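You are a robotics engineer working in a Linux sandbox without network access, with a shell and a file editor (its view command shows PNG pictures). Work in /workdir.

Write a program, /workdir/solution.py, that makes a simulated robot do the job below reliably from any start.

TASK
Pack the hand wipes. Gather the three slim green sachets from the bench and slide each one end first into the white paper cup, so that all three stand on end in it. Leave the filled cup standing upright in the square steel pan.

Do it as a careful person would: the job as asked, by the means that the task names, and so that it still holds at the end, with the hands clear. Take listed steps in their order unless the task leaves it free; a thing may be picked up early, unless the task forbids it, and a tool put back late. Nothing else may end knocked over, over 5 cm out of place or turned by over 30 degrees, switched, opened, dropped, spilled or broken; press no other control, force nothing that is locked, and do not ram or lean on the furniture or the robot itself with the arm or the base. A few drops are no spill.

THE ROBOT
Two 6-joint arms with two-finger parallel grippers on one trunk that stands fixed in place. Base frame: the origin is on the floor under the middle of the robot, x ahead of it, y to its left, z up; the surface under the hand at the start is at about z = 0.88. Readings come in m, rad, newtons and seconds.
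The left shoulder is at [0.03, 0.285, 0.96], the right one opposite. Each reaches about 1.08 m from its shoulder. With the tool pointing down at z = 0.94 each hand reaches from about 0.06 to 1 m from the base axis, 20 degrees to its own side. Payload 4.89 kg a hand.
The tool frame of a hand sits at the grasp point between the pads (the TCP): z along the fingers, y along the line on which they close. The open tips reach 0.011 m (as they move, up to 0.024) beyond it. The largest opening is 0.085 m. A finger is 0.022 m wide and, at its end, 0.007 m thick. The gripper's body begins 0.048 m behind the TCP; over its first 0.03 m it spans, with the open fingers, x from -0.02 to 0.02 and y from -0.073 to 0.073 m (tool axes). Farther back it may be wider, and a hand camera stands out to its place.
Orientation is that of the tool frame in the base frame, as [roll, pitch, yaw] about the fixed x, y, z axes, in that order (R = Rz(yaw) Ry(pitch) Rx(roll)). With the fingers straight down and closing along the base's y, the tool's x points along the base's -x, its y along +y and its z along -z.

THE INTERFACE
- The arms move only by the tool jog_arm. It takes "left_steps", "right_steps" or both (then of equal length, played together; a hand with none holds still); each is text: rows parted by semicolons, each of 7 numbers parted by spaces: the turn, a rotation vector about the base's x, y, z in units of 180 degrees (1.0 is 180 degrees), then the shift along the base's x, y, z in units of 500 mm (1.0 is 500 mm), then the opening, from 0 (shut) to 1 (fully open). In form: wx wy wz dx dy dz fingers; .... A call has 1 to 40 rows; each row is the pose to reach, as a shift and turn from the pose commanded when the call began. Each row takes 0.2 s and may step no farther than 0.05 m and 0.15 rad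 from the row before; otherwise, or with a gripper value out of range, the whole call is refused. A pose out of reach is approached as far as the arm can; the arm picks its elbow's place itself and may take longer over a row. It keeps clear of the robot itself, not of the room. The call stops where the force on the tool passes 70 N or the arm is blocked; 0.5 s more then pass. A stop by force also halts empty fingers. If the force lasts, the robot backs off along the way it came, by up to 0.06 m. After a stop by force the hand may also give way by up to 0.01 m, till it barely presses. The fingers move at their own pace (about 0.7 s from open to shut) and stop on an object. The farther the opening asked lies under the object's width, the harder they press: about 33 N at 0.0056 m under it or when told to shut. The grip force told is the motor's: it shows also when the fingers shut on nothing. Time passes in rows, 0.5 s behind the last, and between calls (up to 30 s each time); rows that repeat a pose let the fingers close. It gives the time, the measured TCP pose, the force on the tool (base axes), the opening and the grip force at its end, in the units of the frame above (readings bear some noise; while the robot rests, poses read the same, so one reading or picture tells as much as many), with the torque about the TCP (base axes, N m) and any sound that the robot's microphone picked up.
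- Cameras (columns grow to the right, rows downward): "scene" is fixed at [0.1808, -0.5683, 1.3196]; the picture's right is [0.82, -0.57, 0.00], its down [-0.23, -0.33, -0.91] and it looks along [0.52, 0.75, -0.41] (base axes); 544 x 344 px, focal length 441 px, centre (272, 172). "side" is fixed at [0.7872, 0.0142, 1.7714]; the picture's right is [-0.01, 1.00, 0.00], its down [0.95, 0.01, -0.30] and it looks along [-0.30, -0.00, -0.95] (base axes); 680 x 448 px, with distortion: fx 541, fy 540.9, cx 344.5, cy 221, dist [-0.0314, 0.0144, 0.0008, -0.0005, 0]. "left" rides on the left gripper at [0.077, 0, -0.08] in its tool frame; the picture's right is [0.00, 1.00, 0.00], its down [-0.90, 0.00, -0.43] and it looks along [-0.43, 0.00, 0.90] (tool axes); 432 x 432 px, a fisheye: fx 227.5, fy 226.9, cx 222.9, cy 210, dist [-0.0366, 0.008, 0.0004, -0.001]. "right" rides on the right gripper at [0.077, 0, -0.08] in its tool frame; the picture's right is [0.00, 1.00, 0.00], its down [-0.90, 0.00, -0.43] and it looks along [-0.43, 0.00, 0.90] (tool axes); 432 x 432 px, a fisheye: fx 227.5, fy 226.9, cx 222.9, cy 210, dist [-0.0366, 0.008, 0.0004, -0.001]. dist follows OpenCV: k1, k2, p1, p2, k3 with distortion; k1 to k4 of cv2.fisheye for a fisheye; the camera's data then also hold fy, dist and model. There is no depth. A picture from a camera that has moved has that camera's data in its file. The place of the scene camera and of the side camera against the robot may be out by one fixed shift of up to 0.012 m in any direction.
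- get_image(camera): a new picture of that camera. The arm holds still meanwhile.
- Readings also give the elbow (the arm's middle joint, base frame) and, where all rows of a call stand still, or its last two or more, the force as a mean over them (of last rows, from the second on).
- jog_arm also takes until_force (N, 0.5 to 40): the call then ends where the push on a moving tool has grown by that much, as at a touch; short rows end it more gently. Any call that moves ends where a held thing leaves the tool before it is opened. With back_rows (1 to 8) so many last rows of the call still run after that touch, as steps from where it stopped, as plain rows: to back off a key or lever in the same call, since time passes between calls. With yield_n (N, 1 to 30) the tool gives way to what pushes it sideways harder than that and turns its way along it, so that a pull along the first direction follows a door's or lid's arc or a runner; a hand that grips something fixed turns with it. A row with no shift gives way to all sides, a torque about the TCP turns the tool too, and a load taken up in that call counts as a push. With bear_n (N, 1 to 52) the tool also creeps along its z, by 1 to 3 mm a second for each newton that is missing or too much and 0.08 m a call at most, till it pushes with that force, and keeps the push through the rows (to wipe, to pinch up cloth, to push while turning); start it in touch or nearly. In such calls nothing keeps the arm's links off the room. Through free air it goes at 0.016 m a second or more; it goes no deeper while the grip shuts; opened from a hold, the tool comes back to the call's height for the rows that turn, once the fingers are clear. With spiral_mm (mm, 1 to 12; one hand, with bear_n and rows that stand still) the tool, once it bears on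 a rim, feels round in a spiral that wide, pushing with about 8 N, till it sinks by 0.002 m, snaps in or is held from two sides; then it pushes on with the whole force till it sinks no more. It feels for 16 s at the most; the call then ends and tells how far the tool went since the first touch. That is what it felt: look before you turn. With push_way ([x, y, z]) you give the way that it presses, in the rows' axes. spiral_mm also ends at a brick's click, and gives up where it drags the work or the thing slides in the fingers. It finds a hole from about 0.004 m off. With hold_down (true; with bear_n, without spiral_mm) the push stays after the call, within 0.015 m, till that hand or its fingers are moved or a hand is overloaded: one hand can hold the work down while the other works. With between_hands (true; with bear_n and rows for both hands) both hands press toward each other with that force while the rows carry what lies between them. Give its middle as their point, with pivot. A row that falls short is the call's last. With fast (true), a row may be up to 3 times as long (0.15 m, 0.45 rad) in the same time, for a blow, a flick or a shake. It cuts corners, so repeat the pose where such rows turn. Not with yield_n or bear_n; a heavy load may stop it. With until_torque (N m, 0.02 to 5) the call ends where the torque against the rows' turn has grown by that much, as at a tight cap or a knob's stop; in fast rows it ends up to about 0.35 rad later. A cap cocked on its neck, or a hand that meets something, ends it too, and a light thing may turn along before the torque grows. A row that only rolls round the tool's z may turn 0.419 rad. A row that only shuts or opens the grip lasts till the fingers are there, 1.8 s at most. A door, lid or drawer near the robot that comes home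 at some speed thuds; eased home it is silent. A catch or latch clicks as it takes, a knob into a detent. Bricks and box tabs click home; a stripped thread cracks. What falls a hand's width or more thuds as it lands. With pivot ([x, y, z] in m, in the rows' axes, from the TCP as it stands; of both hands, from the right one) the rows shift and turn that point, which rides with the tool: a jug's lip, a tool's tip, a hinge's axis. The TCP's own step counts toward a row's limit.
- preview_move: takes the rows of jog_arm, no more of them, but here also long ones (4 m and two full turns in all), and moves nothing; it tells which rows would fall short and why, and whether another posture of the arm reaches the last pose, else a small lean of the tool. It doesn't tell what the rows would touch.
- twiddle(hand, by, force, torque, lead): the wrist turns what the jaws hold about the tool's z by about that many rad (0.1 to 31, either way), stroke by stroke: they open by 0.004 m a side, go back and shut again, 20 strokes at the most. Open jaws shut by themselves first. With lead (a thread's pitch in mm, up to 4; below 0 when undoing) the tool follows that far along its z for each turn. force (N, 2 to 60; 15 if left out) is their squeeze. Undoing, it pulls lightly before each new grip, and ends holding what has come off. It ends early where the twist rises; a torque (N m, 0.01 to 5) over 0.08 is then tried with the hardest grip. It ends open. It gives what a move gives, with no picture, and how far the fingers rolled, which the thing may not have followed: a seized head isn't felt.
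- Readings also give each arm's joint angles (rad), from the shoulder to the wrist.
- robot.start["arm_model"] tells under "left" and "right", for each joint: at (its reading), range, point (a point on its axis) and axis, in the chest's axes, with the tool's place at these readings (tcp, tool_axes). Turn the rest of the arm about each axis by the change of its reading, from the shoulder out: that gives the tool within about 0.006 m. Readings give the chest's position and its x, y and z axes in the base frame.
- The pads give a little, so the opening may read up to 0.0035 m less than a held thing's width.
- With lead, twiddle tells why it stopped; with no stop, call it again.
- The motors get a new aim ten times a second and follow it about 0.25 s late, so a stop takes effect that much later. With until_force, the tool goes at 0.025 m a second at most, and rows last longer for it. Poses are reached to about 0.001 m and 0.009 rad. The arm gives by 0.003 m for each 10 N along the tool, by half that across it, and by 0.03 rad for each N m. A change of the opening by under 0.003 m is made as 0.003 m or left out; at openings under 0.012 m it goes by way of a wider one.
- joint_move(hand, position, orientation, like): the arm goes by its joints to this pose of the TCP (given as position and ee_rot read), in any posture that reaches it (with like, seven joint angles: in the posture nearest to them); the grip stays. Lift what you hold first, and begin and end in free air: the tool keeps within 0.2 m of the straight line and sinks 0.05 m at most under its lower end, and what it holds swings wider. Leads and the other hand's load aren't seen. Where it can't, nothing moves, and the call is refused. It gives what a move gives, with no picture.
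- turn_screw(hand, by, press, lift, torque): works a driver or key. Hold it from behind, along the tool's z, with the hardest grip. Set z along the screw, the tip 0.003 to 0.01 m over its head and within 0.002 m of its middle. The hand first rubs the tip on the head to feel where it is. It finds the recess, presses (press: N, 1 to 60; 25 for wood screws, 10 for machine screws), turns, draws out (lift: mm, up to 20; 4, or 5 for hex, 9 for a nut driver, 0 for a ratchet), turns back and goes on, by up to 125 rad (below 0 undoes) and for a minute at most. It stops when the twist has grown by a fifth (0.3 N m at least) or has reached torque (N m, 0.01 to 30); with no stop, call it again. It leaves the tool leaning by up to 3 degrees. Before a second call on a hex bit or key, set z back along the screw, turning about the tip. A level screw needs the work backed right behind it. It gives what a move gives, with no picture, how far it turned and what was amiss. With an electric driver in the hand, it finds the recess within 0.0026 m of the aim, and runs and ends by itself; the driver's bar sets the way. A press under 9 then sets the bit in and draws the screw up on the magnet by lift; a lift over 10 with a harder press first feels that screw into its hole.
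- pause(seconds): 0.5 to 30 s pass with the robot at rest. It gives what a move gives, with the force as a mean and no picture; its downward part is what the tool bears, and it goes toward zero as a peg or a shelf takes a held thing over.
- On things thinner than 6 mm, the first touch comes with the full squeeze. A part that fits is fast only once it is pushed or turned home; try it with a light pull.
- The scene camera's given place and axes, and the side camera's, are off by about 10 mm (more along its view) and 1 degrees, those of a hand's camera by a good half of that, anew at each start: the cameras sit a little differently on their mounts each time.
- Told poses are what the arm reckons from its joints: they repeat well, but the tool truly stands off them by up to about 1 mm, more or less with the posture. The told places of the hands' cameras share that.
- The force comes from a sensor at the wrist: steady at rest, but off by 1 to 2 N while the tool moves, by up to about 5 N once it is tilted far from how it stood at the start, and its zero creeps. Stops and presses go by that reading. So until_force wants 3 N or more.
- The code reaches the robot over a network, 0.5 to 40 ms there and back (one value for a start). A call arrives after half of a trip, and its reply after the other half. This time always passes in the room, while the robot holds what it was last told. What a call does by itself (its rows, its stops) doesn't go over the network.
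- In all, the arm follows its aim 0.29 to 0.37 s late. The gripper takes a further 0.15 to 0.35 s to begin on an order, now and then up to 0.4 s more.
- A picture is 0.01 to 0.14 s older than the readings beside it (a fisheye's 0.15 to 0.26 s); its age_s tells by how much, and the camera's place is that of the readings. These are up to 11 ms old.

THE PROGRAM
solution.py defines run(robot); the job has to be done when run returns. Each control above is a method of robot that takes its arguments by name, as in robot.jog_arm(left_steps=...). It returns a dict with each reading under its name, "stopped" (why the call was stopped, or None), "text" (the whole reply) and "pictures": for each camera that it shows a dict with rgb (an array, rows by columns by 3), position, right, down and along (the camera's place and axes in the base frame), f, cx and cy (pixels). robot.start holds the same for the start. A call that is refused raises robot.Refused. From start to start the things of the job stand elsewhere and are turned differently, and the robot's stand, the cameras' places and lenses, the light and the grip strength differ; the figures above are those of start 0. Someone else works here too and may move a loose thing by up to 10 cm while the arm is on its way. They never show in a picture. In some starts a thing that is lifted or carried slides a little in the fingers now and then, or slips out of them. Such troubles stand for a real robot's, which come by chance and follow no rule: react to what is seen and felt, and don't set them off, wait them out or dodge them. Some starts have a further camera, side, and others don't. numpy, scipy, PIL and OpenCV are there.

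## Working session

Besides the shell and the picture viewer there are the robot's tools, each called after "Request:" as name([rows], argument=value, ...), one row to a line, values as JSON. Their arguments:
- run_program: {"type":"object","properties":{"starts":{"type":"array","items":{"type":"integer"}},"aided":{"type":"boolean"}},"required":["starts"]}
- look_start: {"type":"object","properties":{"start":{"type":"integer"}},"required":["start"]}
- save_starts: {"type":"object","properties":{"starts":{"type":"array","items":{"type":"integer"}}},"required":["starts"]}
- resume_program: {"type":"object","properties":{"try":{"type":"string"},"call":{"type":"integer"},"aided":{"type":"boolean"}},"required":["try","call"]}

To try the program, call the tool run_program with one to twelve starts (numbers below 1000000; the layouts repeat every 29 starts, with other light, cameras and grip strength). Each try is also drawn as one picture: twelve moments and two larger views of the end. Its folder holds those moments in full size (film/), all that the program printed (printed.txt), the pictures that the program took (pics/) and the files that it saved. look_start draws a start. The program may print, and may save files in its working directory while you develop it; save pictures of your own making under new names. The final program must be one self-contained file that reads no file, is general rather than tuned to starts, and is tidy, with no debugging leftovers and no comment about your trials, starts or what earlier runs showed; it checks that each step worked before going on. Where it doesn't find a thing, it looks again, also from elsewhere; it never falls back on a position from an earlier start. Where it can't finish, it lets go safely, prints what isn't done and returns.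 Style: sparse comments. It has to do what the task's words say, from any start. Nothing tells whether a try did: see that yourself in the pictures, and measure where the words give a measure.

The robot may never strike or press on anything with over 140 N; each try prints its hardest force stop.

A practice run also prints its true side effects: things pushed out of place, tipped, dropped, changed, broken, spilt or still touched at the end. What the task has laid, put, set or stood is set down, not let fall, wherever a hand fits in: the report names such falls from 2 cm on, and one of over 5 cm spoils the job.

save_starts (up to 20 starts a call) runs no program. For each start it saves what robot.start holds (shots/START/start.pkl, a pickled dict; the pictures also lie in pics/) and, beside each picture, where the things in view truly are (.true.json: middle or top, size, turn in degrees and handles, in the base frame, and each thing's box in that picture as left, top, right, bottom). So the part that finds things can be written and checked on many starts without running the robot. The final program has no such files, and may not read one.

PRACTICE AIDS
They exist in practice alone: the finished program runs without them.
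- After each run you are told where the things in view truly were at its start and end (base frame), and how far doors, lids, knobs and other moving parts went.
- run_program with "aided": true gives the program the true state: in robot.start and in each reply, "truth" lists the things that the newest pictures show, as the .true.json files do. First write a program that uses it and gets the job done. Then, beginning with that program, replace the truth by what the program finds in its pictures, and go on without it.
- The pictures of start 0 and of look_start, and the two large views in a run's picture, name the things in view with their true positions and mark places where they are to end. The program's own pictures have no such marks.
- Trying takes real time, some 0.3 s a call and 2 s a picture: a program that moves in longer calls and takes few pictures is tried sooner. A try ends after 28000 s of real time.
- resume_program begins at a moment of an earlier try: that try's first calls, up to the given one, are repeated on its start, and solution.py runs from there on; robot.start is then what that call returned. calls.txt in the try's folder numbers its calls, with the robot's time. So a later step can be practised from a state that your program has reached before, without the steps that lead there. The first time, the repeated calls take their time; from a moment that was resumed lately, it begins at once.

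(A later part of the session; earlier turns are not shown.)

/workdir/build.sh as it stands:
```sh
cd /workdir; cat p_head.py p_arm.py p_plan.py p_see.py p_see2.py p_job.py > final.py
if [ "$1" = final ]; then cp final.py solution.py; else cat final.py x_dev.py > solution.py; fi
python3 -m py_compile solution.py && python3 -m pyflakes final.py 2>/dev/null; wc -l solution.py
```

```bash
cd /workdir && sh build.sh final && wc -l solution.py && python3 -c "import ast;ast.parse(open('solution.py').read())" && cat solution.py | head -420
```

```text
1178 solution.py
1178 solution.py
"""Stand three wipe sachets in the paper cup, then stand the cup in the steel pan."""
from contextlib import suppress
from itertools import product

import cv2
import numpy as np
from scipy import ndimage
from scipy.optimize import least_squares
from scipy.spatial import cKDTree
from scipy.spatial.transform import Rotation

BENCH_Z = 0.88
SACHET_L, SACHET_W, SACHET_T = 0.098, 0.041, 0.004
CUP_H, CUP_R, CUP_LIP, CUP_BORE, CUP_FOOT_R, CUP_FLOOR = 0.108, 0.040, 0.003, 0.033, 0.028, 0.006
PAN_H, PAN_HALF, PAN_LIP, PAN_CORNER, PAN_FLOOR = 0.100, np.array([0.088, 0.081]), 0.0105, 0.027, 0.004
MAX_OPENING, PAD_HALF, CAMERA_AT = 0.085, 0.011, np.array([0.077, 0.0, -0.08])
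PICK_OPENING, PINCH_OPENING, RELEASE_OPENING, CUP_OPENING = 0.052, 0.036, 0.044, 0.068
OVERHANG, STROKE, TRAVEL_Z, COST_LIMIT = 0.007, 0.06, 1.10, 12
AREA = (0.40, 1.15, -0.55, 0.65)
AHEAD, LEFT, UP = np.eye(3)
rad = np.radians


class Setback(Exception):
    """A step didn't work, or a thing isn't where it was."""


class Stuck(Exception):
    """The job can't be carried on."""


def unit(v):
    return v / np.linalg.norm(v, axis=-1, keepdims=True)


def turn(rotvec):
    return Rotation.from_rotvec(rotvec).as_matrix()


def turn_between(a, b):
    return Rotation.from_matrix(b @ a.T).as_rotvec()


def heading(azimuth):
    return np.array([np.cos(azimuth), np.sin(azimuth), 0.0])


def at_height(p, z):
    return np.array([p[0], p[1], z])


def wrap(angle, period=2 * np.pi):
    return (angle + period / 2) % period - period / 2


# ---------------------------------------------------------------- arms

def aim(azimuth, tilt, camera_up):
    """Tool axes for fingers leaning toward an azimuth, closing level, the camera over or under them."""
    z = heading(azimuth) * np.sin(tilt) - UP * np.cos(tilt)
    x = (heading(azimuth) * np.cos(tilt) + UP * np.sin(tilt)) * (1 if camera_up else -1)
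    return np.column_stack([x, np.cross(z, x), z])


def tip_reach(opening):
    return np.interp(opening, [0.0, 0.02, 0.041, 0.05, 0.06, 0.085],
                     [0.0244, 0.0241, 0.0227, 0.0215, 0.0192, 0.0113])


def hand_balls(opening):
    """Balls (x, y, z, radius) that fill the gripper and its camera; the first four are the fingers."""
    half, tip = opening / 2, tip_reach(opening)
    side = [(half + 0.003, tip - 0.010, 0.011), (half + 0.005, tip - 0.028, 0.012),
            (half + 0.010, tip - 0.045, 0.015), (half + 0.018, tip - 0.061, 0.015),
            (half / 2 + 0.037, -0.064, 0.015), (0.053, -0.085, 0.016), (half / 2 + 0.012, -0.062, 0.02),
            (0.022, -0.09, 0.028)]
    balls = [(0, s * y, z, r) for y, z, r in side for s in (1, -1)]
    balls += [(0, 0, z, 0.042) for z in (-0.115, -0.145, -0.175, -0.205)]
    balls += [(0.083, 0, -0.092, 0.025), (0.052, 0, -0.112, 0.02)]
    return np.array(balls)


class Link:
    """The robot together with its newest readings."""

    def __init__(self, robot):
        self.robot, self.now = robot, robot.start

    def call(self, name, **args):
        reply = getattr(self.robot, name)(**args)
        self.now = {**self.now, **reply}
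        return reply


class Arm:
    ROLL_LIMIT = 2.96

    def __init__(self, link, name):
        self.link, self.name = link, name
        self.side = 1 if name == "left" else -1
        self.opening = min(self.width, MAX_OPENING)
        self.goal_p, self.goal_R = self.p, self.R
        self.mount = np.zeros(6)
        model = link.now["arm_model"][name]
        point, axis = np.array(model["point"]), np.array(model["axis"])
        tcp, tool_z = np.array(model["tcp"]), np.array(model["tool_axes"])[2]
        across = axis[1]

        def flat(v):
            return np.linalg.norm(v - across * (v @ across))

        self.hand_length = (tcp - point[5]) @ tool_z
        wrist = tcp - self.hand_length * tool_z
        self.base = np.array(link.now["chest position"]) + at_height(point[0], point[1][2])
        self.offset = (wrist - point[0]) @ across
        self.upper, self.fore = flat(point[3] - point[1]), flat(point[4] - point[3])
        self.wrist_length = flat(wrist - point[4])

    def reading(self, key):
        return self.link.now[f"{self.name}_{key}"]

    @property
    def p(self):
        return np.array(self.reading("position"))

    @property
    def R(self):
        return Rotation.from_euler("xyz", self.reading("ee_rot")).as_matrix()

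    @property
    def width(self):
        return self.reading("gripper_width")

    def wrist_axes(self, p, tool_z):
        wrist = p - self.hand_length * tool_z
        d = wrist - self.base
        plane = np.arctan2(d[1], d[0]) - np.arcsin(np.clip(self.offset / np.hypot(d[0], d[1]), -1, 1))
        across = heading(plane + np.pi / 2)
        return wrist, across, unit(np.cross(tool_z, across))

    def posture(self, p, R):
        """Spare reach (below 0 if the pose can't be taken), wrist roll, and balls that fill wrist and forearm."""
        wrist, across, out = self.wrist_axes(p, R[:, 2])
        roll = np.arctan2(np.cross(-out, R[:, 0]) @ R[:, 2], -out @ R[:, 0])
        knuckle = wrist - self.wrist_length * out
        fore_end = knuckle - self.offset * across
        d = fore_end - self.base
        span = np.linalg.norm(d)
        spare = min(self.upper + self.fore - 0.006 - span, span - 0.2)
        forward = np.cross(across, UP)
        if abs(roll) > self.ROLL_LIMIT or abs(R[:, 2] @ across) > 0.85 or out @ forward < 0.2:
            spare = min(spare, -0.01)
        along = np.clip((span ** 2 + self.upper ** 2 - self.fore ** 2) / (2 * span), -self.upper, self.upper)
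        elbow = self.base + d / span * along + np.cross(d / span, across) * np.sqrt(self.upper ** 2 - along ** 2)
        beyond = -0.2 * self.offset * across
        centres = [wrist, wrist - 0.025 * R[:, 2], knuckle, knuckle - 0.025 * out, (knuckle + fore_end) / 2,
                   fore_end + beyond] + [fore_end + (elbow - fore_end) * f for f in (0.15, 0.3, 0.45)]
        return spare, roll, np.column_stack([centres, np.full(len(centres), 0.052)])

    def balls(self, p, R, opening):
        spare, _, links = self.posture(p, R)
        hand = hand_balls(opening)
        return spare, np.vstack([np.column_stack([hand[:, :3] @ R.T + p, hand[:, 3]]), links])

    def between(self, p0, R0, p1, R1, fractions):
        """Poses on the straight way; a large turn goes the way round that the wrist's range allows."""
        roll0, roll1 = self.posture(p0, R0)[1], self.posture(p1, R1)[1]
        halfway = self.posture((p0 + p1) / 2, turn(turn_between(R0, R1) / 2) @ R0)[1]
        direct = abs(roll1 - roll0) < 2 and abs(halfway - (roll0 + roll1) / 2) < 0.7
        poses = []
        for f in fractions:
            p = p0 + (p1 - p0) * f
            if direct:
                R = turn(turn_between(R0, R1) * f) @ R0
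            else:
                z = unit(R0[:, 2] * (1 - f) + R1[:, 2] * f)
                x = turn(z * (roll0 + (roll1 - roll0) * f)) @ -self.wrist_axes(p, z)[2]
                R = np.column_stack([x, np.cross(z, x), z])
            poses.append((p, R))
        return poses

    def move(self, p=None, R=None, opening=None, stride=0.04, rest=0, **guard):
        """Go straight to a pose, easing in and out. True if nothing stopped the move."""
        p0, R0 = self.goal_p, self.goal_R
        p = p0 if p is None else np.asarray(p, float)
        R = R0 if R is None else R
        if opening is not None:
            self.opening = opening
        probe = self.between(p0, R0, p, R, np.linspace(0, 1, 13))
        angle = 12 * max(np.linalg.norm(turn_between(a[1], b[1])) for a, b in zip(probe, probe[1:]))
        length = max(np.linalg.norm(p - p0) / stride, angle / min(0.125, 4 * stride))
        count = int(np.ceil(length)) + (2 if length > 1 and not guard else 0) or 1
        pace = np.ones(count)
        if count > 3 and not guard:
            pace[[0, -1]], pace[[1, -2]] = 0.3, 0.7
        poses = self.between(p0, R0, p, R, np.cumsum(pace) / pace.sum()) + [(p, R)] * rest
        for i in range(0, len(poses), 40):
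            if not self.play(poses[i:i + 40], **guard):
                return False
        return True

    def play(self, poses, **guard):
        p0, R0 = self.goal_p, self.goal_R
        rows = [[*turn_between(R0, R) / np.pi, *(p - p0) / 0.5, self.opening / MAX_OPENING] for p, R in poses]
        text = "; ".join(" ".join(f"{v:.6f}" for v in row) for row in rows)
        reply = self.link.call("jog_arm", **{f"{self.name}_steps": text}, **guard)
        self.goal_p, self.goal_R = poses[-1]
        missed = (np.linalg.norm(self.p - self.goal_p) > 0.005
                  or np.linalg.norm(turn_between(self.R, self.goal_R)) > 0.03)
        if reply["stopped"] or missed:
            self.goal_p = self.p
            if np.linalg.norm(turn_between(R0, self.goal_R)) > 1e-6 or np.linalg.norm(turn_between(R0, self.R)) > 0.03:
                self.goal_R = self.R
            return False
        return True

    def go(self, *args, **how):
        if not self.move(*args, **how):
            raise Setback(f"the {self.name} arm was stopped: {self.link.now['stopped'] or 'it fell short'}")

    def rise(self, z):
        """Lift the tool to a height, drawing it back where it would leave the arm's reach."""
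        if self.goal_p[2] < z - 0.002:
            inward = unit(at_height(self.base - self.goal_p, 0))
            targets = [at_height(self.goal_p, z) + inward * back for back in np.arange(0, 0.15, 0.01)]
            self.move(next((p for p in targets if self.posture(p, self.goal_R)[0] > 0), targets[0]), stride=0.025)

    def feel(self, p, R=None, force=4, stride=0.005):
        """Go slowly toward a pose until something is touched. Gives the way that was left."""
        self.move(p, R, stride=stride, until_force=force)
        return np.linalg.norm(self.p - p)

    def grip(self, opening):
        self.move(opening=opening, rest=3)

    def look(self, reply=None):
        reply = reply or self.link.call("get_image", camera=self.name)
        return Shot(reply["pictures"][self.name], self.mount, self.p, self.R, self.width)

    def look_from(self, camera, azimuth, tilt, camera_up):
        """Take a picture from a place, turned as near to an azimuth as the arm allows."""
        for extra in rad([0, -15, 15, -30, 30, -45, 45]):
            R = aim(azimuth + extra, tilt, camera_up)
            p = camera - R @ CAMERA_AT
            if self.posture(p, R)[0] > 0:
                self.rise(min(p[2], TRAVEL_Z))
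                if self.move(p, R, MAX_OPENING, rest=2):
                    return [self.look()]
        return []

# ---------------------------------------------------------------- shapes and plans

def ring(centre, radius, z, count):
    a = np.arange(count) * 2 * np.pi / count
    return np.column_stack([centre[0] + radius * np.cos(a), centre[1] + radius * np.sin(a), np.full(count, z)])


def pan_outline(pan, inset, z, spacing=0.006):
    """Points round the pan (x, y, yaw), so far inside its outer edge."""
    corner = max(PAN_CORNER - inset, 0.008)
    half = PAN_HALF - inset - corner
    points = []
    for k, (sx, sy) in enumerate([(1, 1), (-1, 1), (-1, -1), (1, -1)]):
        a = k * np.pi / 2 + np.linspace(0, np.pi / 2, 7)
        points += list(half * (sx, sy) + corner * np.column_stack([np.cos(a), np.sin(a)]))
    points = np.array(points + points[:1])
    run = np.r_[0, np.cumsum(np.linalg.norm(np.diff(points, axis=0), axis=1))]
    s = np.linspace(0, run[-1], int(0.6 / spacing), endpoint=False)
    flat = np.column_stack([np.interp(s, run, points[:, 0]), np.interp(s, run, points[:, 1]), np.full(len(s), z)])
    return flat @ turn(UP * pan[2]).T + at_height(pan, 0)


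def cup_hull(cup, foot_z):
    return np.vstack([ring(cup, CUP_FOOT_R + (CUP_R - CUP_FOOT_R) * f, foot_z + CUP_H * f, 28)
                      for f in np.linspace(0, 1, 10)])


def pan_hull(pan):
    walls = [pan_outline(pan, 0.025 - 0.014 * f, BENCH_Z + PAN_H * f, 0.01) for f in np.linspace(0, 1, 9)]
    return np.vstack(walls + [pan_outline(pan, 0, BENCH_Z + PAN_H)])


def sachet_hull(sachet):
    return face_outline()[0] @ sachet_axes(sachet[2]).T + at_height(sachet, BENCH_Z)


def finger_edges(opening):
    """Points on the outer edges of both fingers, in the tool frame."""
    back = np.linspace(0, 0.04, 21)
    out = opening / 2 + np.interp(back, [0, 0.016, 0.04], [0.007, 0.008, 0.014])
    return np.vstack([np.column_stack([np.full(len(back), x), s * out, tip_reach(opening) - back])
                      for x in (-PAD_HALF, 0, PAD_HALF) for s in (1, -1)])


def hold_frame(hold):
    """Origin and axes, in the tool frame, of a sachet held as (pitch, overhang, sink).

    The origin is the middle of the held end's under edge; the axes run along, across and out of its face.
    """
    pitch, overhang, sink = hold[:3]
    along = np.array([-np.cos(pitch), 0.0, np.sin(pitch)])
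    face = np.array([-np.sin(pitch), 0.0, -np.cos(pitch)])
    corner = np.array([PAD_HALF, 0.0, tip_reach(SACHET_W)])
    return corner - along * overhang - face * sink, np.column_stack([along, np.cross(face, along), face])


def tip_pose(point, azimuth, tilt, opening):
    """Tool pose that has the low corners of the leaning fingertips on both sides of a point."""
    R = aim(azimuth, tilt, False)
    return point - R @ np.array([PAD_HALF, 0.0, tip_reach(opening)]), R


def pick_pose(sachet, azimuth, tilt):
    return tip_pose(at_height(sachet, BENCH_Z) - heading(azimuth) * (SACHET_L / 2 - OVERHANG), azimuth, tilt, SACHET_W)


def insert_pose(cup, azimuth, hold, packed):
    """Tool pose with the held sachet as deep in the cup as the fingers fit, and the gap left under it.

    Each sachet leans away from the hand, onto the earlier ones, so the near side stays free for the next.
    """
    far, lean = heading(azimuth), rad(4.5 + 2.25 * packed)
    along, face = -far * np.sin(lean) - UP * np.cos(lean), -far * np.cos(lean) + UP * np.sin(lean)
    origin, axes = hold_frame(hold)
    R = np.column_stack([along, np.cross(face, along), face]) @ axes.T
    foot = at_height(cup, BENCH_Z + CUP_FLOOR) + far * (0.007 - 0.0045 * packed)
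    p = foot - along * SACHET_L - R @ origin
    fingers = finger_edges(RELEASE_OPENING) @ R.T + p
    wide = np.linalg.norm(fingers[:, :2] - cup[:2], axis=1) > CUP_BORE - 0.0025
    gap = max(0.004, BENCH_Z + CUP_H + 0.001 - fingers[wide, 2].min())
    return p + UP * gap, R, gap


def cup_pose(cup, foot_z, azimuth, tilt):
    """Tool pose with the cup's rim high on the pads."""
    R = aim(azimuth, tilt, True)
    return at_height(cup, foot_z + CUP_H) - R @ np.array([0.004, 0.0, -0.008]), R


class Room:
    """What an arm has to keep clear of: the bench, known things, and less certain clutter points."""

    def __init__(self, things, clutter):
        self.things, self.clutter = cKDTree(np.vstack(things)), cKDTree(clutter)

    def cost(self, arm, poses, opening):
        spare, gap, crowd = np.inf, np.inf, 0
        for p, R in poses:
            reach, balls = arm.balls(p, R, opening)
            if reach < 0:
                return np.inf
            near = self.things.query(balls[:, :3], distance_upper_bound=0.1)[0] - balls[:, 3]
            bench = balls[6:, 2] - balls[6:, 3] - BENCH_Z
            spare, gap = min(spare, reach), min(gap, near.min(), 3 * bench.min())
            touched = self.clutter.query_ball_point(balls[:, :3], balls[:, 3] + 0.008, return_length=True)
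            crowd = max(crowd, touched.sum())
        return (max(0.0, 0.025 - gap) * 100 + max(0.0, 0.006 - gap) * 1000 + max(0.0, 0.025 - spare) * 60
                + 0.4 * np.sqrt(crowd))

    def snag(self, points, way):
        """A cost for lifting these points past an overhang."""
        return 1000 * max(0.0, 0.01 - self.things.query(points + way * np.linspace(0.3, 1, 16)[:, None, None])[0].min())


def line(p, R, way, count=6):
    return [(p + way * f, R) for f in np.linspace(0, 1, count)]

# ---------------------------------------------------------------- pictures

class Shot:
    """A hand camera's picture. `mount` holds the camera's shift and turn from its told place."""

    def __init__(self, picture, mount, p, R, opening):
        self.picture, self.mount, self.p, self.R = picture, mount, p, R
        self.axes = np.column_stack([picture[k] for k in ("right", "down", "along")])
        rgb = picture["rgb"].astype(np.float32)
        plain = rgb[(rgb.min(2) > 50) & (rgb.max(2) < 240)]
        if len(plain) > 100:
            grey = np.median(plain / plain.mean(1, keepdims=True), axis=0)
            unclipped = np.clip((255 - rgb.max(2, keepdims=True)) / 25, 0, 1)
            rgb = rgb / (1 + (grey - 1) * unclipped).astype(np.float32)
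        red, green, blue = cv2.split(cv2.GaussianBlur(rgb, (0, 0), 0.6))
        self.light = np.log((red + green + blue) / 3 + 20)
        self.tint = (green - red) / (green + 25)
        bluish = np.minimum(blue - red - 0.1 * (green - red), green - blue + 8) / (green + 25)
        self.mint = np.minimum(self.tint, 3 * bluish)
        self.face = np.dstack([3 * green - 2 * red, green - 1.5 * red])
        self.slope = np.dstack([cv2.Sobel(self.light, cv2.CV_32F, 1, 0), cv2.Sobel(self.light, cv2.CV_32F, 0, 1)]) / 8
        self.free = self.lens_mask()
        for corners in hand_boxes(opening):
            self.hide(corners @ R.T + p)

    def lens_mask(self):
        rows, cols = self.light.shape
        y, x = np.mgrid[:rows, :cols]
        inside = np.hypot(x - self.picture["cx"], y - self.picture["cy"]) < 0.97 * self.picture["f"]
        return (inside & (x > 2) & (y > 2) & (x < cols - 3) & (y < rows - 3)).astype(np.float32)

    def hide(self, corners):
        """Mask the convex body with these corners."""
        f = np.linspace(0, 1, 5)[:, None, None, None]
        points = (corners[:, None] * f + corners[None] * (1 - f)).reshape(-1, 3)
        hull = cv2.convexHull(np.round(self.project(points)).astype(np.int32))
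        cv2.fillConvexPoly(self.free, hull, 0)
        cv2.polylines(self.free, [hull], True, 0, 5)

    def place(self, mount=None):
        mount = self.mount if mount is None else mount
        return self.picture["position"] + self.axes @ mount[:3], self.axes @ turn(mount[3:])

    def project(self, points, mount=None):
        origin, axes = self.place(mount)
        q = (points - origin) @ axes
        off = np.hypot(q[..., 0], q[..., 1]) + 1e-9
        angle = np.minimum(np.arctan2(off, q[..., 2]), 1.5)
        k1, k2, k3, k4 = self.picture["dist"]
        a2 = angle ** 2
        scale = angle * (1 + a2 * (k1 + a2 * (k2 + a2 * (k3 + a2 * k4)))) / off
        return np.stack([self.picture["f"] * scale * q[..., 0] + self.picture["cx"],
                         self.picture["fy"] * scale * q[..., 1] + self.picture["cy"]], axis=-1)
```

```bash
cd /workdir && sed -n 420,800p solution.py
```

```text
                         self.picture["fy"] * scale * q[..., 1] + self.picture["cy"]], axis=-1)

    def normals(self, points, outward):
        """Pixels of points on an edge, and the picture's directions across that edge."""
        pixels = self.project(points)
        along = unit(self.project(points + 1e-4 * outward[..., 1, :]) - pixels + 1e-12)
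        across = np.stack([along[..., 1], -along[..., 0]], axis=-1)
        side = np.sum(across * (self.project(points + 1e-4 * outward[..., 0, :]) - pixels), axis=-1)
        return pixels, across * np.where(side < 0, -1, 1)[..., None]


def hand_boxes(opening):
    """Corners of the boxes, in the tool frame, that cover the gripper."""
    half, tip = opening / 2, tip_reach(opening)
    spans = [(0.011, half, half + 0.008, tip - 0.038, tip),
             (0.014, half + 0.004, half + 0.03, tip - 0.068, tip - 0.04),
             (0.009, half + 0.004, half + 0.016, tip - 0.05, tip - 0.016),
             (0.02, half - 0.004, half + 0.016, -0.06, tip - 0.056),
             (0.02, half / 2 - 0.002, 0.075, -0.12, -0.055),
             (0.036, 0.0, 0.04, -0.13, -0.072),
             (0.02, 0.0, 0.04, -0.13, -0.062)]
    return [np.array([(a * x, s * y, z) for a in (1, -1) for y in (y0, y1) for z in (z0, z1)])
            for x, y0, y1, z0, z1 in spans for s in (1, -1)]


def sample(image, pixels):
    flat = np.ascontiguousarray(pixels, np.float32).reshape(-1, 2)
    sheet = np.pad(flat, ((0, -len(flat) % 512), (0, 0))).reshape(-1, 512, 2)
    values = cv2.remap(image, sheet, None, cv2.INTER_LINEAR, borderMode=cv2.BORDER_CONSTANT)
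    return values.reshape(-1, *image.shape[2:])[:len(flat)].reshape(pixels.shape[:-1] + image.shape[2:])


def plane_grid(box, step, z):
    x, y = np.meshgrid(np.arange(box[0], box[1], step), np.arange(box[2], box[3], step), indexing="ij")
    return np.dstack([x, y, np.full_like(x, z)])


def box_round(centre, reach):
    return centre[0] - reach, centre[0] + reach, centre[1] - reach, centre[1] + reach


def correlate(image, kernel):
    return cv2.filter2D(image.astype(np.float32), -1, kernel.astype(np.float32), borderType=cv2.BORDER_CONSTANT)


def sachet_axes(azimuth):
    return np.column_stack([heading(azimuth), heading(azimuth + np.pi / 2), UP])


def face_outline():
    """Points round a sachet's upper face about its middle, each with its outward and lengthwise direction."""
    points, ways = [], []
    for s in (1, -1):
        for u in np.linspace(-0.038, 0.038, 12):
            points.append((u, s * SACHET_W / 2, SACHET_T))
            ways.append([(0, s, 0), (1, 0, 0)])
        for v in np.linspace(-0.016, 0.016, 8):
            points.append((s * SACHET_L / 2, v, SACHET_T))
            ways.append([(s, 0, 0), (0, 1, 0)])
    return np.array(points), np.array(ways, float)


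def green_votes(shots, points):
    """For each point, how many pictures show it sachet green, and how many show it at all."""
    votes, seen = 0.0, 0.0
    for shot in shots:
        pixels = shot.project(points)
        free = sample(shot.free, pixels) > 0.99
        votes, seen = votes + free * np.clip((sample(shot.mint, pixels) - 0.03) / 0.06, 0, 1), seen + free
    return votes, np.maximum(seen, 1)


def find_sachets(shots, box):
    """Rough places (x, y, azimuth) of sachets lying flat in a box of the bench, the clearest first."""
    step = 0.003
    grid = plane_grid(box, step, BENCH_Z + SACHET_T)
    green = np.divide(*green_votes(shots, grid))
    cells = plane_grid(box_round((0, 0), 0.0601) + np.array([0.0001, 0, 0.0001, 0]), step, 0)
    azimuths, scores = rad(np.arange(-90, 90, 7.5)), []
    for azimuth in azimuths:
        u, v = np.abs(np.moveaxis((cells @ sachet_axes(azimuth))[..., :2], -1, 0))
        inside = (u < SACHET_L / 2 - 0.006) & (v < SACHET_W / 2)
        around = (u < SACHET_L / 2 + 0.006) & (v < SACHET_W / 2 + 0.009) & ~inside
        scores.append(correlate(green, inside / inside.sum() - 0.7 * around / around.sum()))
    scores, found = np.array(scores), []
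    while scores.max() > 0.3 and len(found) < 6:
        k, i, j = np.unravel_index(scores.argmax(), scores.shape)
        found.append(np.array([*grid[i, j, :2], azimuths[k]]))
        u, v = np.abs(np.moveaxis(((grid - grid[i, j]) @ sachet_axes(azimuths[k]))[..., :2], -1, 0))
        scores[:, (u < 0.07) & (v < 0.034)] = 0
    return found


def find_stray(shots, box, known):
    """A level section through the largest green thing away from the known places, such as a sachet on edge."""
    grid = plane_grid(box, 0.002, BENCH_Z + 0.03)
    votes, seen = green_votes(shots, grid)
    green = (votes > 2.4) & (votes > 0.65 * seen)
    for place, radius in known:
        green &= np.linalg.norm(grid[..., :2] - place[:2], axis=2) > radius
    labels = ndimage.label(green, np.ones((3, 3)))[0]
    sizes = np.bincount(labels[green], minlength=1)
    return grid[labels == sizes.argmax()] if sizes.max() > 60 else None


def match_panel(shot, sachet):
    """A sachet's outline, shifted along the bench to where its green panel stands out most, and that contrast."""
    points, axes = face_outline()[0], sachet_axes(sachet[2])
    middles = plane_grid(box_round(sachet, 0.027), 0.002, BENCH_Z).reshape(-1, 1, 3)
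    inner, outer = (shot.project((points * scale) @ axes.T + middles) for scale in ((0.76, 0.8, 1), (1.06, 1.25, 1)))
    free = np.minimum(sample(shot.free, inner), sample(shot.free, outer))
    tint = np.clip(shot.tint, 0, 0.15)
    contrast = ((sample(tint, inner) - sample(tint, outer)) * free).mean(1)
    return points @ axes.T + middles[contrast.argmax()], contrast.max() / 0.15


def fit_sachets(shots, sachets, calibrate=False):
    """Fit lying sachets to their edges, and with `calibrate` the camera's mount too.

    Gives the places and, for each, the share of its outline that was found there.
    """
    points, ways = face_outline()
    count, mount = len(sachets), shots[0].mount

    def outlines(x):
        return np.vstack([points @ sachet_axes(s[2]).T + at_height(s, BENCH_Z) for s in x[:3 * count].reshape(-1, 3)])

    def misses(x):
        world, trial = outlines(x), x[3 * count:] if calibrate else mount
        return np.array([np.sum((shot.project(world, trial) - at) * across, axis=1) * good
                         for shot, (at, across, good, _) in zip(shots, edges)])

    def residuals(x):
        return np.r_[misses(x).ravel(), (x - start) / leeway]

    x = np.r_[np.ravel(sachets), mount if calibrate else []]
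    start = np.r_[x[:3 * count], np.zeros(6 * calibrate)]
    leeway = np.r_[[0.02, 0.02, 0.5] * count, [0.004] * 3 * calibrate, [0.007] * 3 * calibrate]
    for stage, reach in enumerate((10, 8, 6, 4, 2.5)):
        offsets, edges = np.arange(-reach - 0.5, reach + 0.6, 0.25), []
        turned = np.vstack([ways @ sachet_axes(s[2]).T for s in x[:3 * count].reshape(-1, 3)])
        for shot in shots:
            pixels, across = shot.normals(outlines(x), turned)
            if stage == 0:
                matched, contrast = zip(*(match_panel(shot, sachet) for sachet in sachets))
                edges.append((shot.project(np.vstack(matched)), across, np.repeat(contrast, len(points)) > 0.4, None))
                continue
            track = pixels[:, None] + across[:, None] * offsets[:, None]
            fall = -4 * ndimage.gaussian_filter1d(sample(shot.face, track), 2.5, axis=1, order=1, mode="nearest").min(2)
            best = fall[:, 2:-2].argmax(1) + 2
            visible = sample(shot.free, track).min(1) > 0.99
            good = visible & (fall[np.arange(len(best)), best] > 8)
            edges.append((pixels + across * offsets[best, None], across, good, visible))
        x = least_squares(residuals, x, loss="cauchy", f_scale=reach / 5, x_scale=leeway, max_nfev=25).x
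        if calibrate:
            mount[:] = x[3 * count:]
    hits = (np.abs(misses(x)) < 1.2) & np.array([e[2] for e in edges])
    shown = np.array([e[3] for e in edges]).reshape(len(shots), count, -1).sum((0, 2))
    share = hits.reshape(len(shots), count, -1).sum((0, 2)) / np.maximum(shown, 0.75 * len(points))
    return list(x[:3 * count].reshape(-1, 3)), share


def outline_ways(points):
    """Outward and lengthwise directions of a level outline that runs anticlockwise."""
    along = unit(np.roll(points, -1, 0) - np.roll(points, 1, 0))
    return np.stack([np.cross(along, UP), along], axis=1)


def cup_rim(z):
    return [ring((0, 0), r, z, 72) for r in (CUP_R - CUP_LIP, CUP_R)]


def pan_rim(z=BENCH_Z + PAN_H):
    return [pan_outline((0, 0, 0), inset, z) for inset in (PAN_LIP, 0)]


def find_rims(shots, box, rim, yaws, step, count):
    """Rough places (x, y, yaw) in a box where edges follow the outlines of a level rim."""
    half = int(np.ceil(np.linalg.norm(rim[1][:, :2], axis=1).max() / step)) + 1
    grid = plane_grid(np.array(box) + np.array([-1, 1, -1, 1]) * half * step, step, rim[0][0, 2])
    field = np.zeros((3, *grid.shape[:2]))
    for shot in shots:
        pixels = shot.project(grid)
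        free = sample(shot.free, pixels) > 0.99
        gx, gy = np.gradient(sample(shot.light, pixels))
        size = gx ** 2 + gy ** 2 + (10 * step) ** 2
        field += free * np.array([(gx ** 2 - gy ** 2) / size, 2 * gx * gy / size, np.ones_like(size)])
    scores = []
    for yaw in yaws:
        kernel = np.zeros((3, 2 * half + 1, 2 * half + 1))
        for outline in rim:
            points = outline @ turn(UP * yaw).T
            nx, ny = outline_ways(points)[:, 0, :2].T
            i, j = np.round(points[:, :2] / step).astype(int).T + half
            for layer, values in zip(kernel, (nx ** 2 - ny ** 2, 2 * nx * ny, 1.0)):
                np.add.at(layer, (i, j), values / (2 * len(points)))
        a, b, seen = (correlate(f, cv2.GaussianBlur(k, (0, 0), 0.6)) for f, k in zip(field, kernel))
        scores.append(((a + b) / np.maximum(seen, 0.45 * len(shots)))[half:-half, half:-half])
    scores, grid, found = np.array(scores), grid[half:-half, half:-half], []
    for _ in range(count):
        k, i, j = np.unravel_index(scores.argmax(), scores.shape)
        found.append(np.array([*grid[i, j, :2], yaws[k]]))
        scores[:, np.linalg.norm(grid - grid[i, j], axis=2) < 0.025] = -1
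    return found


def rim_scores(shots, rim, place, shifts):
    """How well a rim, brighter than the inside that it bounds, fits at each shift from a place."""
    inner, outer = (outline @ turn(UP * place[2]).T + at_height(place, 0) for outline in rim)
    points, ways = np.vstack([inner, outer]), np.vstack([outline_ways(inner), outline_ways(outer)])
    total, seen = 0.0, 0.0
    for shot in shots:
        pixels, across = shot.normals(points, ways)
        free = ndimage.minimum_filter1d(sample(shot.free, pixels), 3, mode="wrap") > 0.99
        slope = sample(shot.slope, shot.project(points + shifts[:, None]))
        rise, size = np.sum(slope * across, axis=-1), np.linalg.norm(slope, axis=-1)
        rise[:, len(inner):] = np.abs(rise[:, len(inner):])
        aligned = (2 * np.maximum(rise, 0) ** 2 - size ** 2) / (size + 1e-6)
        total = total + (np.maximum(aligned, -0.3 * size) / (size + 0.03) * free).mean(1)
        seen += free.mean()
    return total / max(seen, 0.4 * len(shots))


def fit_rim(shots, rim, place, reach=0.006, turning=False):
    """The best place for a rim near a rough one, and its score."""
    place = np.array(place, float)
    for span in (reach, reach / 5):
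        shifts = plane_grid(box_round((0, 0), span) + np.array([0, 1e-6, 0, 1e-6]), span / 6, 0).reshape(-1, 3)
        yaws = place[2] + (np.linspace(-1, 1, 7) * span * 15 if turning else np.zeros(1))
        scores = np.array([rim_scores(shots, rim, (*place[:2], yaw), shifts) for yaw in yaws])
        k, i = np.unravel_index(scores.argmax(), scores.shape)
        place = np.array([*(place[:2] + shifts[i, :2]), yaws[k]])
    return place, scores.max()


def held_corners(shot, hold):
    origin, axes = hold_frame(hold)
    corners = np.array(list(product((0, SACHET_L), (-SACHET_W / 2, SACHET_W / 2), (0, SACHET_T))))
    return (origin + corners @ axes.T) @ shot.R.T + shot.p


def fit_hold(shot, hold):
    """How the sachet sits in the fingers, near an expected hold, and the green share of that outline."""
    zoom = 3
    centre = np.round(shot.project(shot.p + 0.02 * shot.R[:, 2])).astype(int)
    corner = np.maximum(centre - (60, 110), 0)

    def crop(image):
        return cv2.resize(image[corner[1]:corner[1] + 220, corner[0]:corner[0] + 120], None, fx=zoom, fy=zoom)

    free = crop(shot.free)
    lit = crop(np.clip((shot.tint - 0.02) / 0.1, 0, 1) * (shot.light > np.log(60)))
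    sums = np.cumsum(np.dstack([(lit - 0.5) * free, free]), axis=1)
    rows = np.arange(len(free))

    def overlap(trial):
        pixels = (shot.project(held_corners(shot, trial)) - corner + 0.5) * zoom - 0.5
        a = cv2.convexHull(pixels.astype(np.float32))[:, 0]
        b = np.roll(a, 1, axis=0)
        f = (rows[:, None] - a[:, 1]) / (b[:, 1] - a[:, 1] + 1e-6)
        cuts = np.where((f >= 0) & (f <= 1), a[:, 0] + f * (b[:, 0] - a[:, 0]), np.nan)
        inside = ~np.isnan(cuts).all(1)
        left, right = (np.clip(np.round(end(cuts[inside], axis=1)), 0, free.shape[1] - 1).astype(int)
                       for end in (np.nanmin, np.nanmax))
        return (sums[rows[inside], right] - sums[rows[inside], left]).sum(0) / zoom ** 2

    def score(trial):
        return overlap(trial)[0] - np.sum(((trial - hold) / (0.04, 0.001, 0.0007)) ** 2)

    best = np.array(hold, float)
    for spans, counts in (((0.6, 0.009, 0.003), (25, 7, 3)), ((0.05, 0.003, 0.002), (9, 5, 5))):
        steps = np.meshgrid(*(np.linspace(-s, s, n) for s, n in zip(spans, counts)))
        best = max(best + np.stack(steps, axis=-1).reshape(-1, 3), key=score)
    green, area = overlap(best)
    return best, 0.5 + green / max(area, 150)


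def find_cup(shots, box):
    rim = cup_rim(BENCH_Z + CUP_H)
    places = find_rims(shots, box, rim, [0.0], 0.002, 4)
    return max((fit_rim(shots, rim, rough) for rough in places), key=lambda f: f[1])


def find_pan(shots, box):
    places = find_rims(shots, box, pan_rim(), rad(np.arange(0, 180, 6)), 0.003, 3)
    return max((fit_rim(shots, pan_rim(), rough, turning=True) for rough in places), key=lambda f: f[1])


def green_inside(shot, cup, rim_z):
    """The green share of the cup's mouth."""
    disc = np.vstack([ring(cup, r, rim_z, int(2500 * r)) for r in np.arange(0.002, CUP_BORE, 0.002)])
    pixels = shot.project(disc)
    return np.mean((sample(shot.tint, pixels) > 0.08) * sample(shot.free, pixels))


def find_clutter(shots, box):
    """Points over the bench that lie on an edge in every picture that shows them."""
    points = np.vstack([plane_grid(box, 0.005, z).reshape(-1, 3) for z in BENCH_Z + np.arange(0.03, 0.14, 0.005)])
    seen = np.zeros(len(points))
    for shot in shots:
        smooth = (np.linalg.norm(shot.slope, axis=2) < 0.035).astype(np.uint8)
        pixels, distance = shot.project(points), np.linalg.norm(points - shot.place()[0], axis=1)
        free = sample(shot.free, pixels) > 0.99
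        keep = ~free | (sample(cv2.distanceTransform(smooth, cv2.DIST_L2, 3), pixels) < 0.5 / distance - 0.5)
        points, seen = points[keep], (seen + free)[keep]
    return points[seen >= 4]


# ---------------------------------------------------------------- the job

# Camera places (ahead of and outward from the sachets, height), each with the tool's azimuth, tilt and camera side.
VIEWS = [((-0.02, 0.40, 1.27), 0, 10, False), ((-0.10, 0.12, 1.22), 0, 20, False),
         ((-0.04, -0.03, 1.16), -30, 15, False), ((-0.05, -0.02, 1.20), -50, 15, True),
         ((0.15, 0.12, 1.30), -40, 30, True), ((0.15, 0.32, 1.28), -20, 25, True)]
RIM_FOUND, RIM_SURE = 0.35, 0.5


class Job:
    def __init__(self, robot):
        self.link = Link(robot)
        self.arms = [Arm(self.link, name) for name in ("left", "right")]
        self.sachets, self.stray, self.cup, self.pan = [], None, None, None
        self.middle = (self.arms[0].p + self.arms[1].p) / 2 + AHEAD * 0.1
        self.shots, self.clutter = [], np.zeros((0, 3))
        self.packed, self.lost, self.lean, self.taken_at, self.blocked = 0, 0, None, None, []
        self.stowed = False

    @property
    def foot_z(self):
        return BENCH_Z + PAN_FLOOR * (np.linalg.norm(self.cup[:2] - self.pan[:2]) < 0.06)

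    def use(self, arm):
        """Work with this arm, the other one out of the way."""
        for other in self.arms:
            if other is not arm and other.goal_p[1] * other.side < 0.5:
                other.rise(1.16)
                other.go([0.40, 0.52 * other.side, 1.2], aim(0, 0, False))
        self.arm = arm

    # ------------------------------------------------------------ finding things

    def survey(self, arm, middle):
        self.use(arm)
        arm.rise(1.18)
        shots = []
        for (ahead, out, z), azimuth, tilt, camera_up in VIEWS:
            camera = np.array([middle[0] + ahead, middle[1] + out * arm.side, z])
            shots += arm.look_from(camera, rad(azimuth) * arm.side, rad(tilt), camera_up)
        return shots

    def calibrate(self):
        """Find the sachets and, from them, how each hand's camera sits on its mount."""
        rough = find_sachets([arm.look(self.link.robot.start) for arm in self.arms], AREA)
        if rough:
            self.middle = at_height(np.median(rough, axis=0), 0)
        for arm in reversed(self.arms):
            for shift in (0, 0.15, -0.15, 0.3, -0.3):
                shots = self.survey(arm, self.middle + LEFT * shift)
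                arm.mount[:] = 0
                for _ in range(2):
                    rough = find_sachets(shots, AREA)[:3]
                    shares = fit_sachets(shots, rough, calibrate=True)[1] if rough else [0]
                if np.median(shares) > 0.55:
                    self.middle = at_height(np.median(rough, axis=0), 0)
                    break
        return shots

    def locate(self, find, shots):
        """Search the bench for a rim. A doubtful find is looked at from close by."""
        place, score = find(shots, AREA)
        if score > RIM_SURE:
            return place, score
        for azimuth in rad([-25, -65]) * self.arm.side:
            shots = shots + self.arm.look_from(at_height(place, 1.25) - heading(azimuth) * 0.13, azimuth, rad(45), True)
        return find(shots, AREA)

    def read_bench(self, shots, missing):
        """Take the places of the missing things from pictures. Gives those that are still missing."""
        missing = set(missing)
        for name, find, least in (("cup", find_cup, RIM_FOUND), ("pan", find_pan, RIM_FOUND + 0.1)):
```

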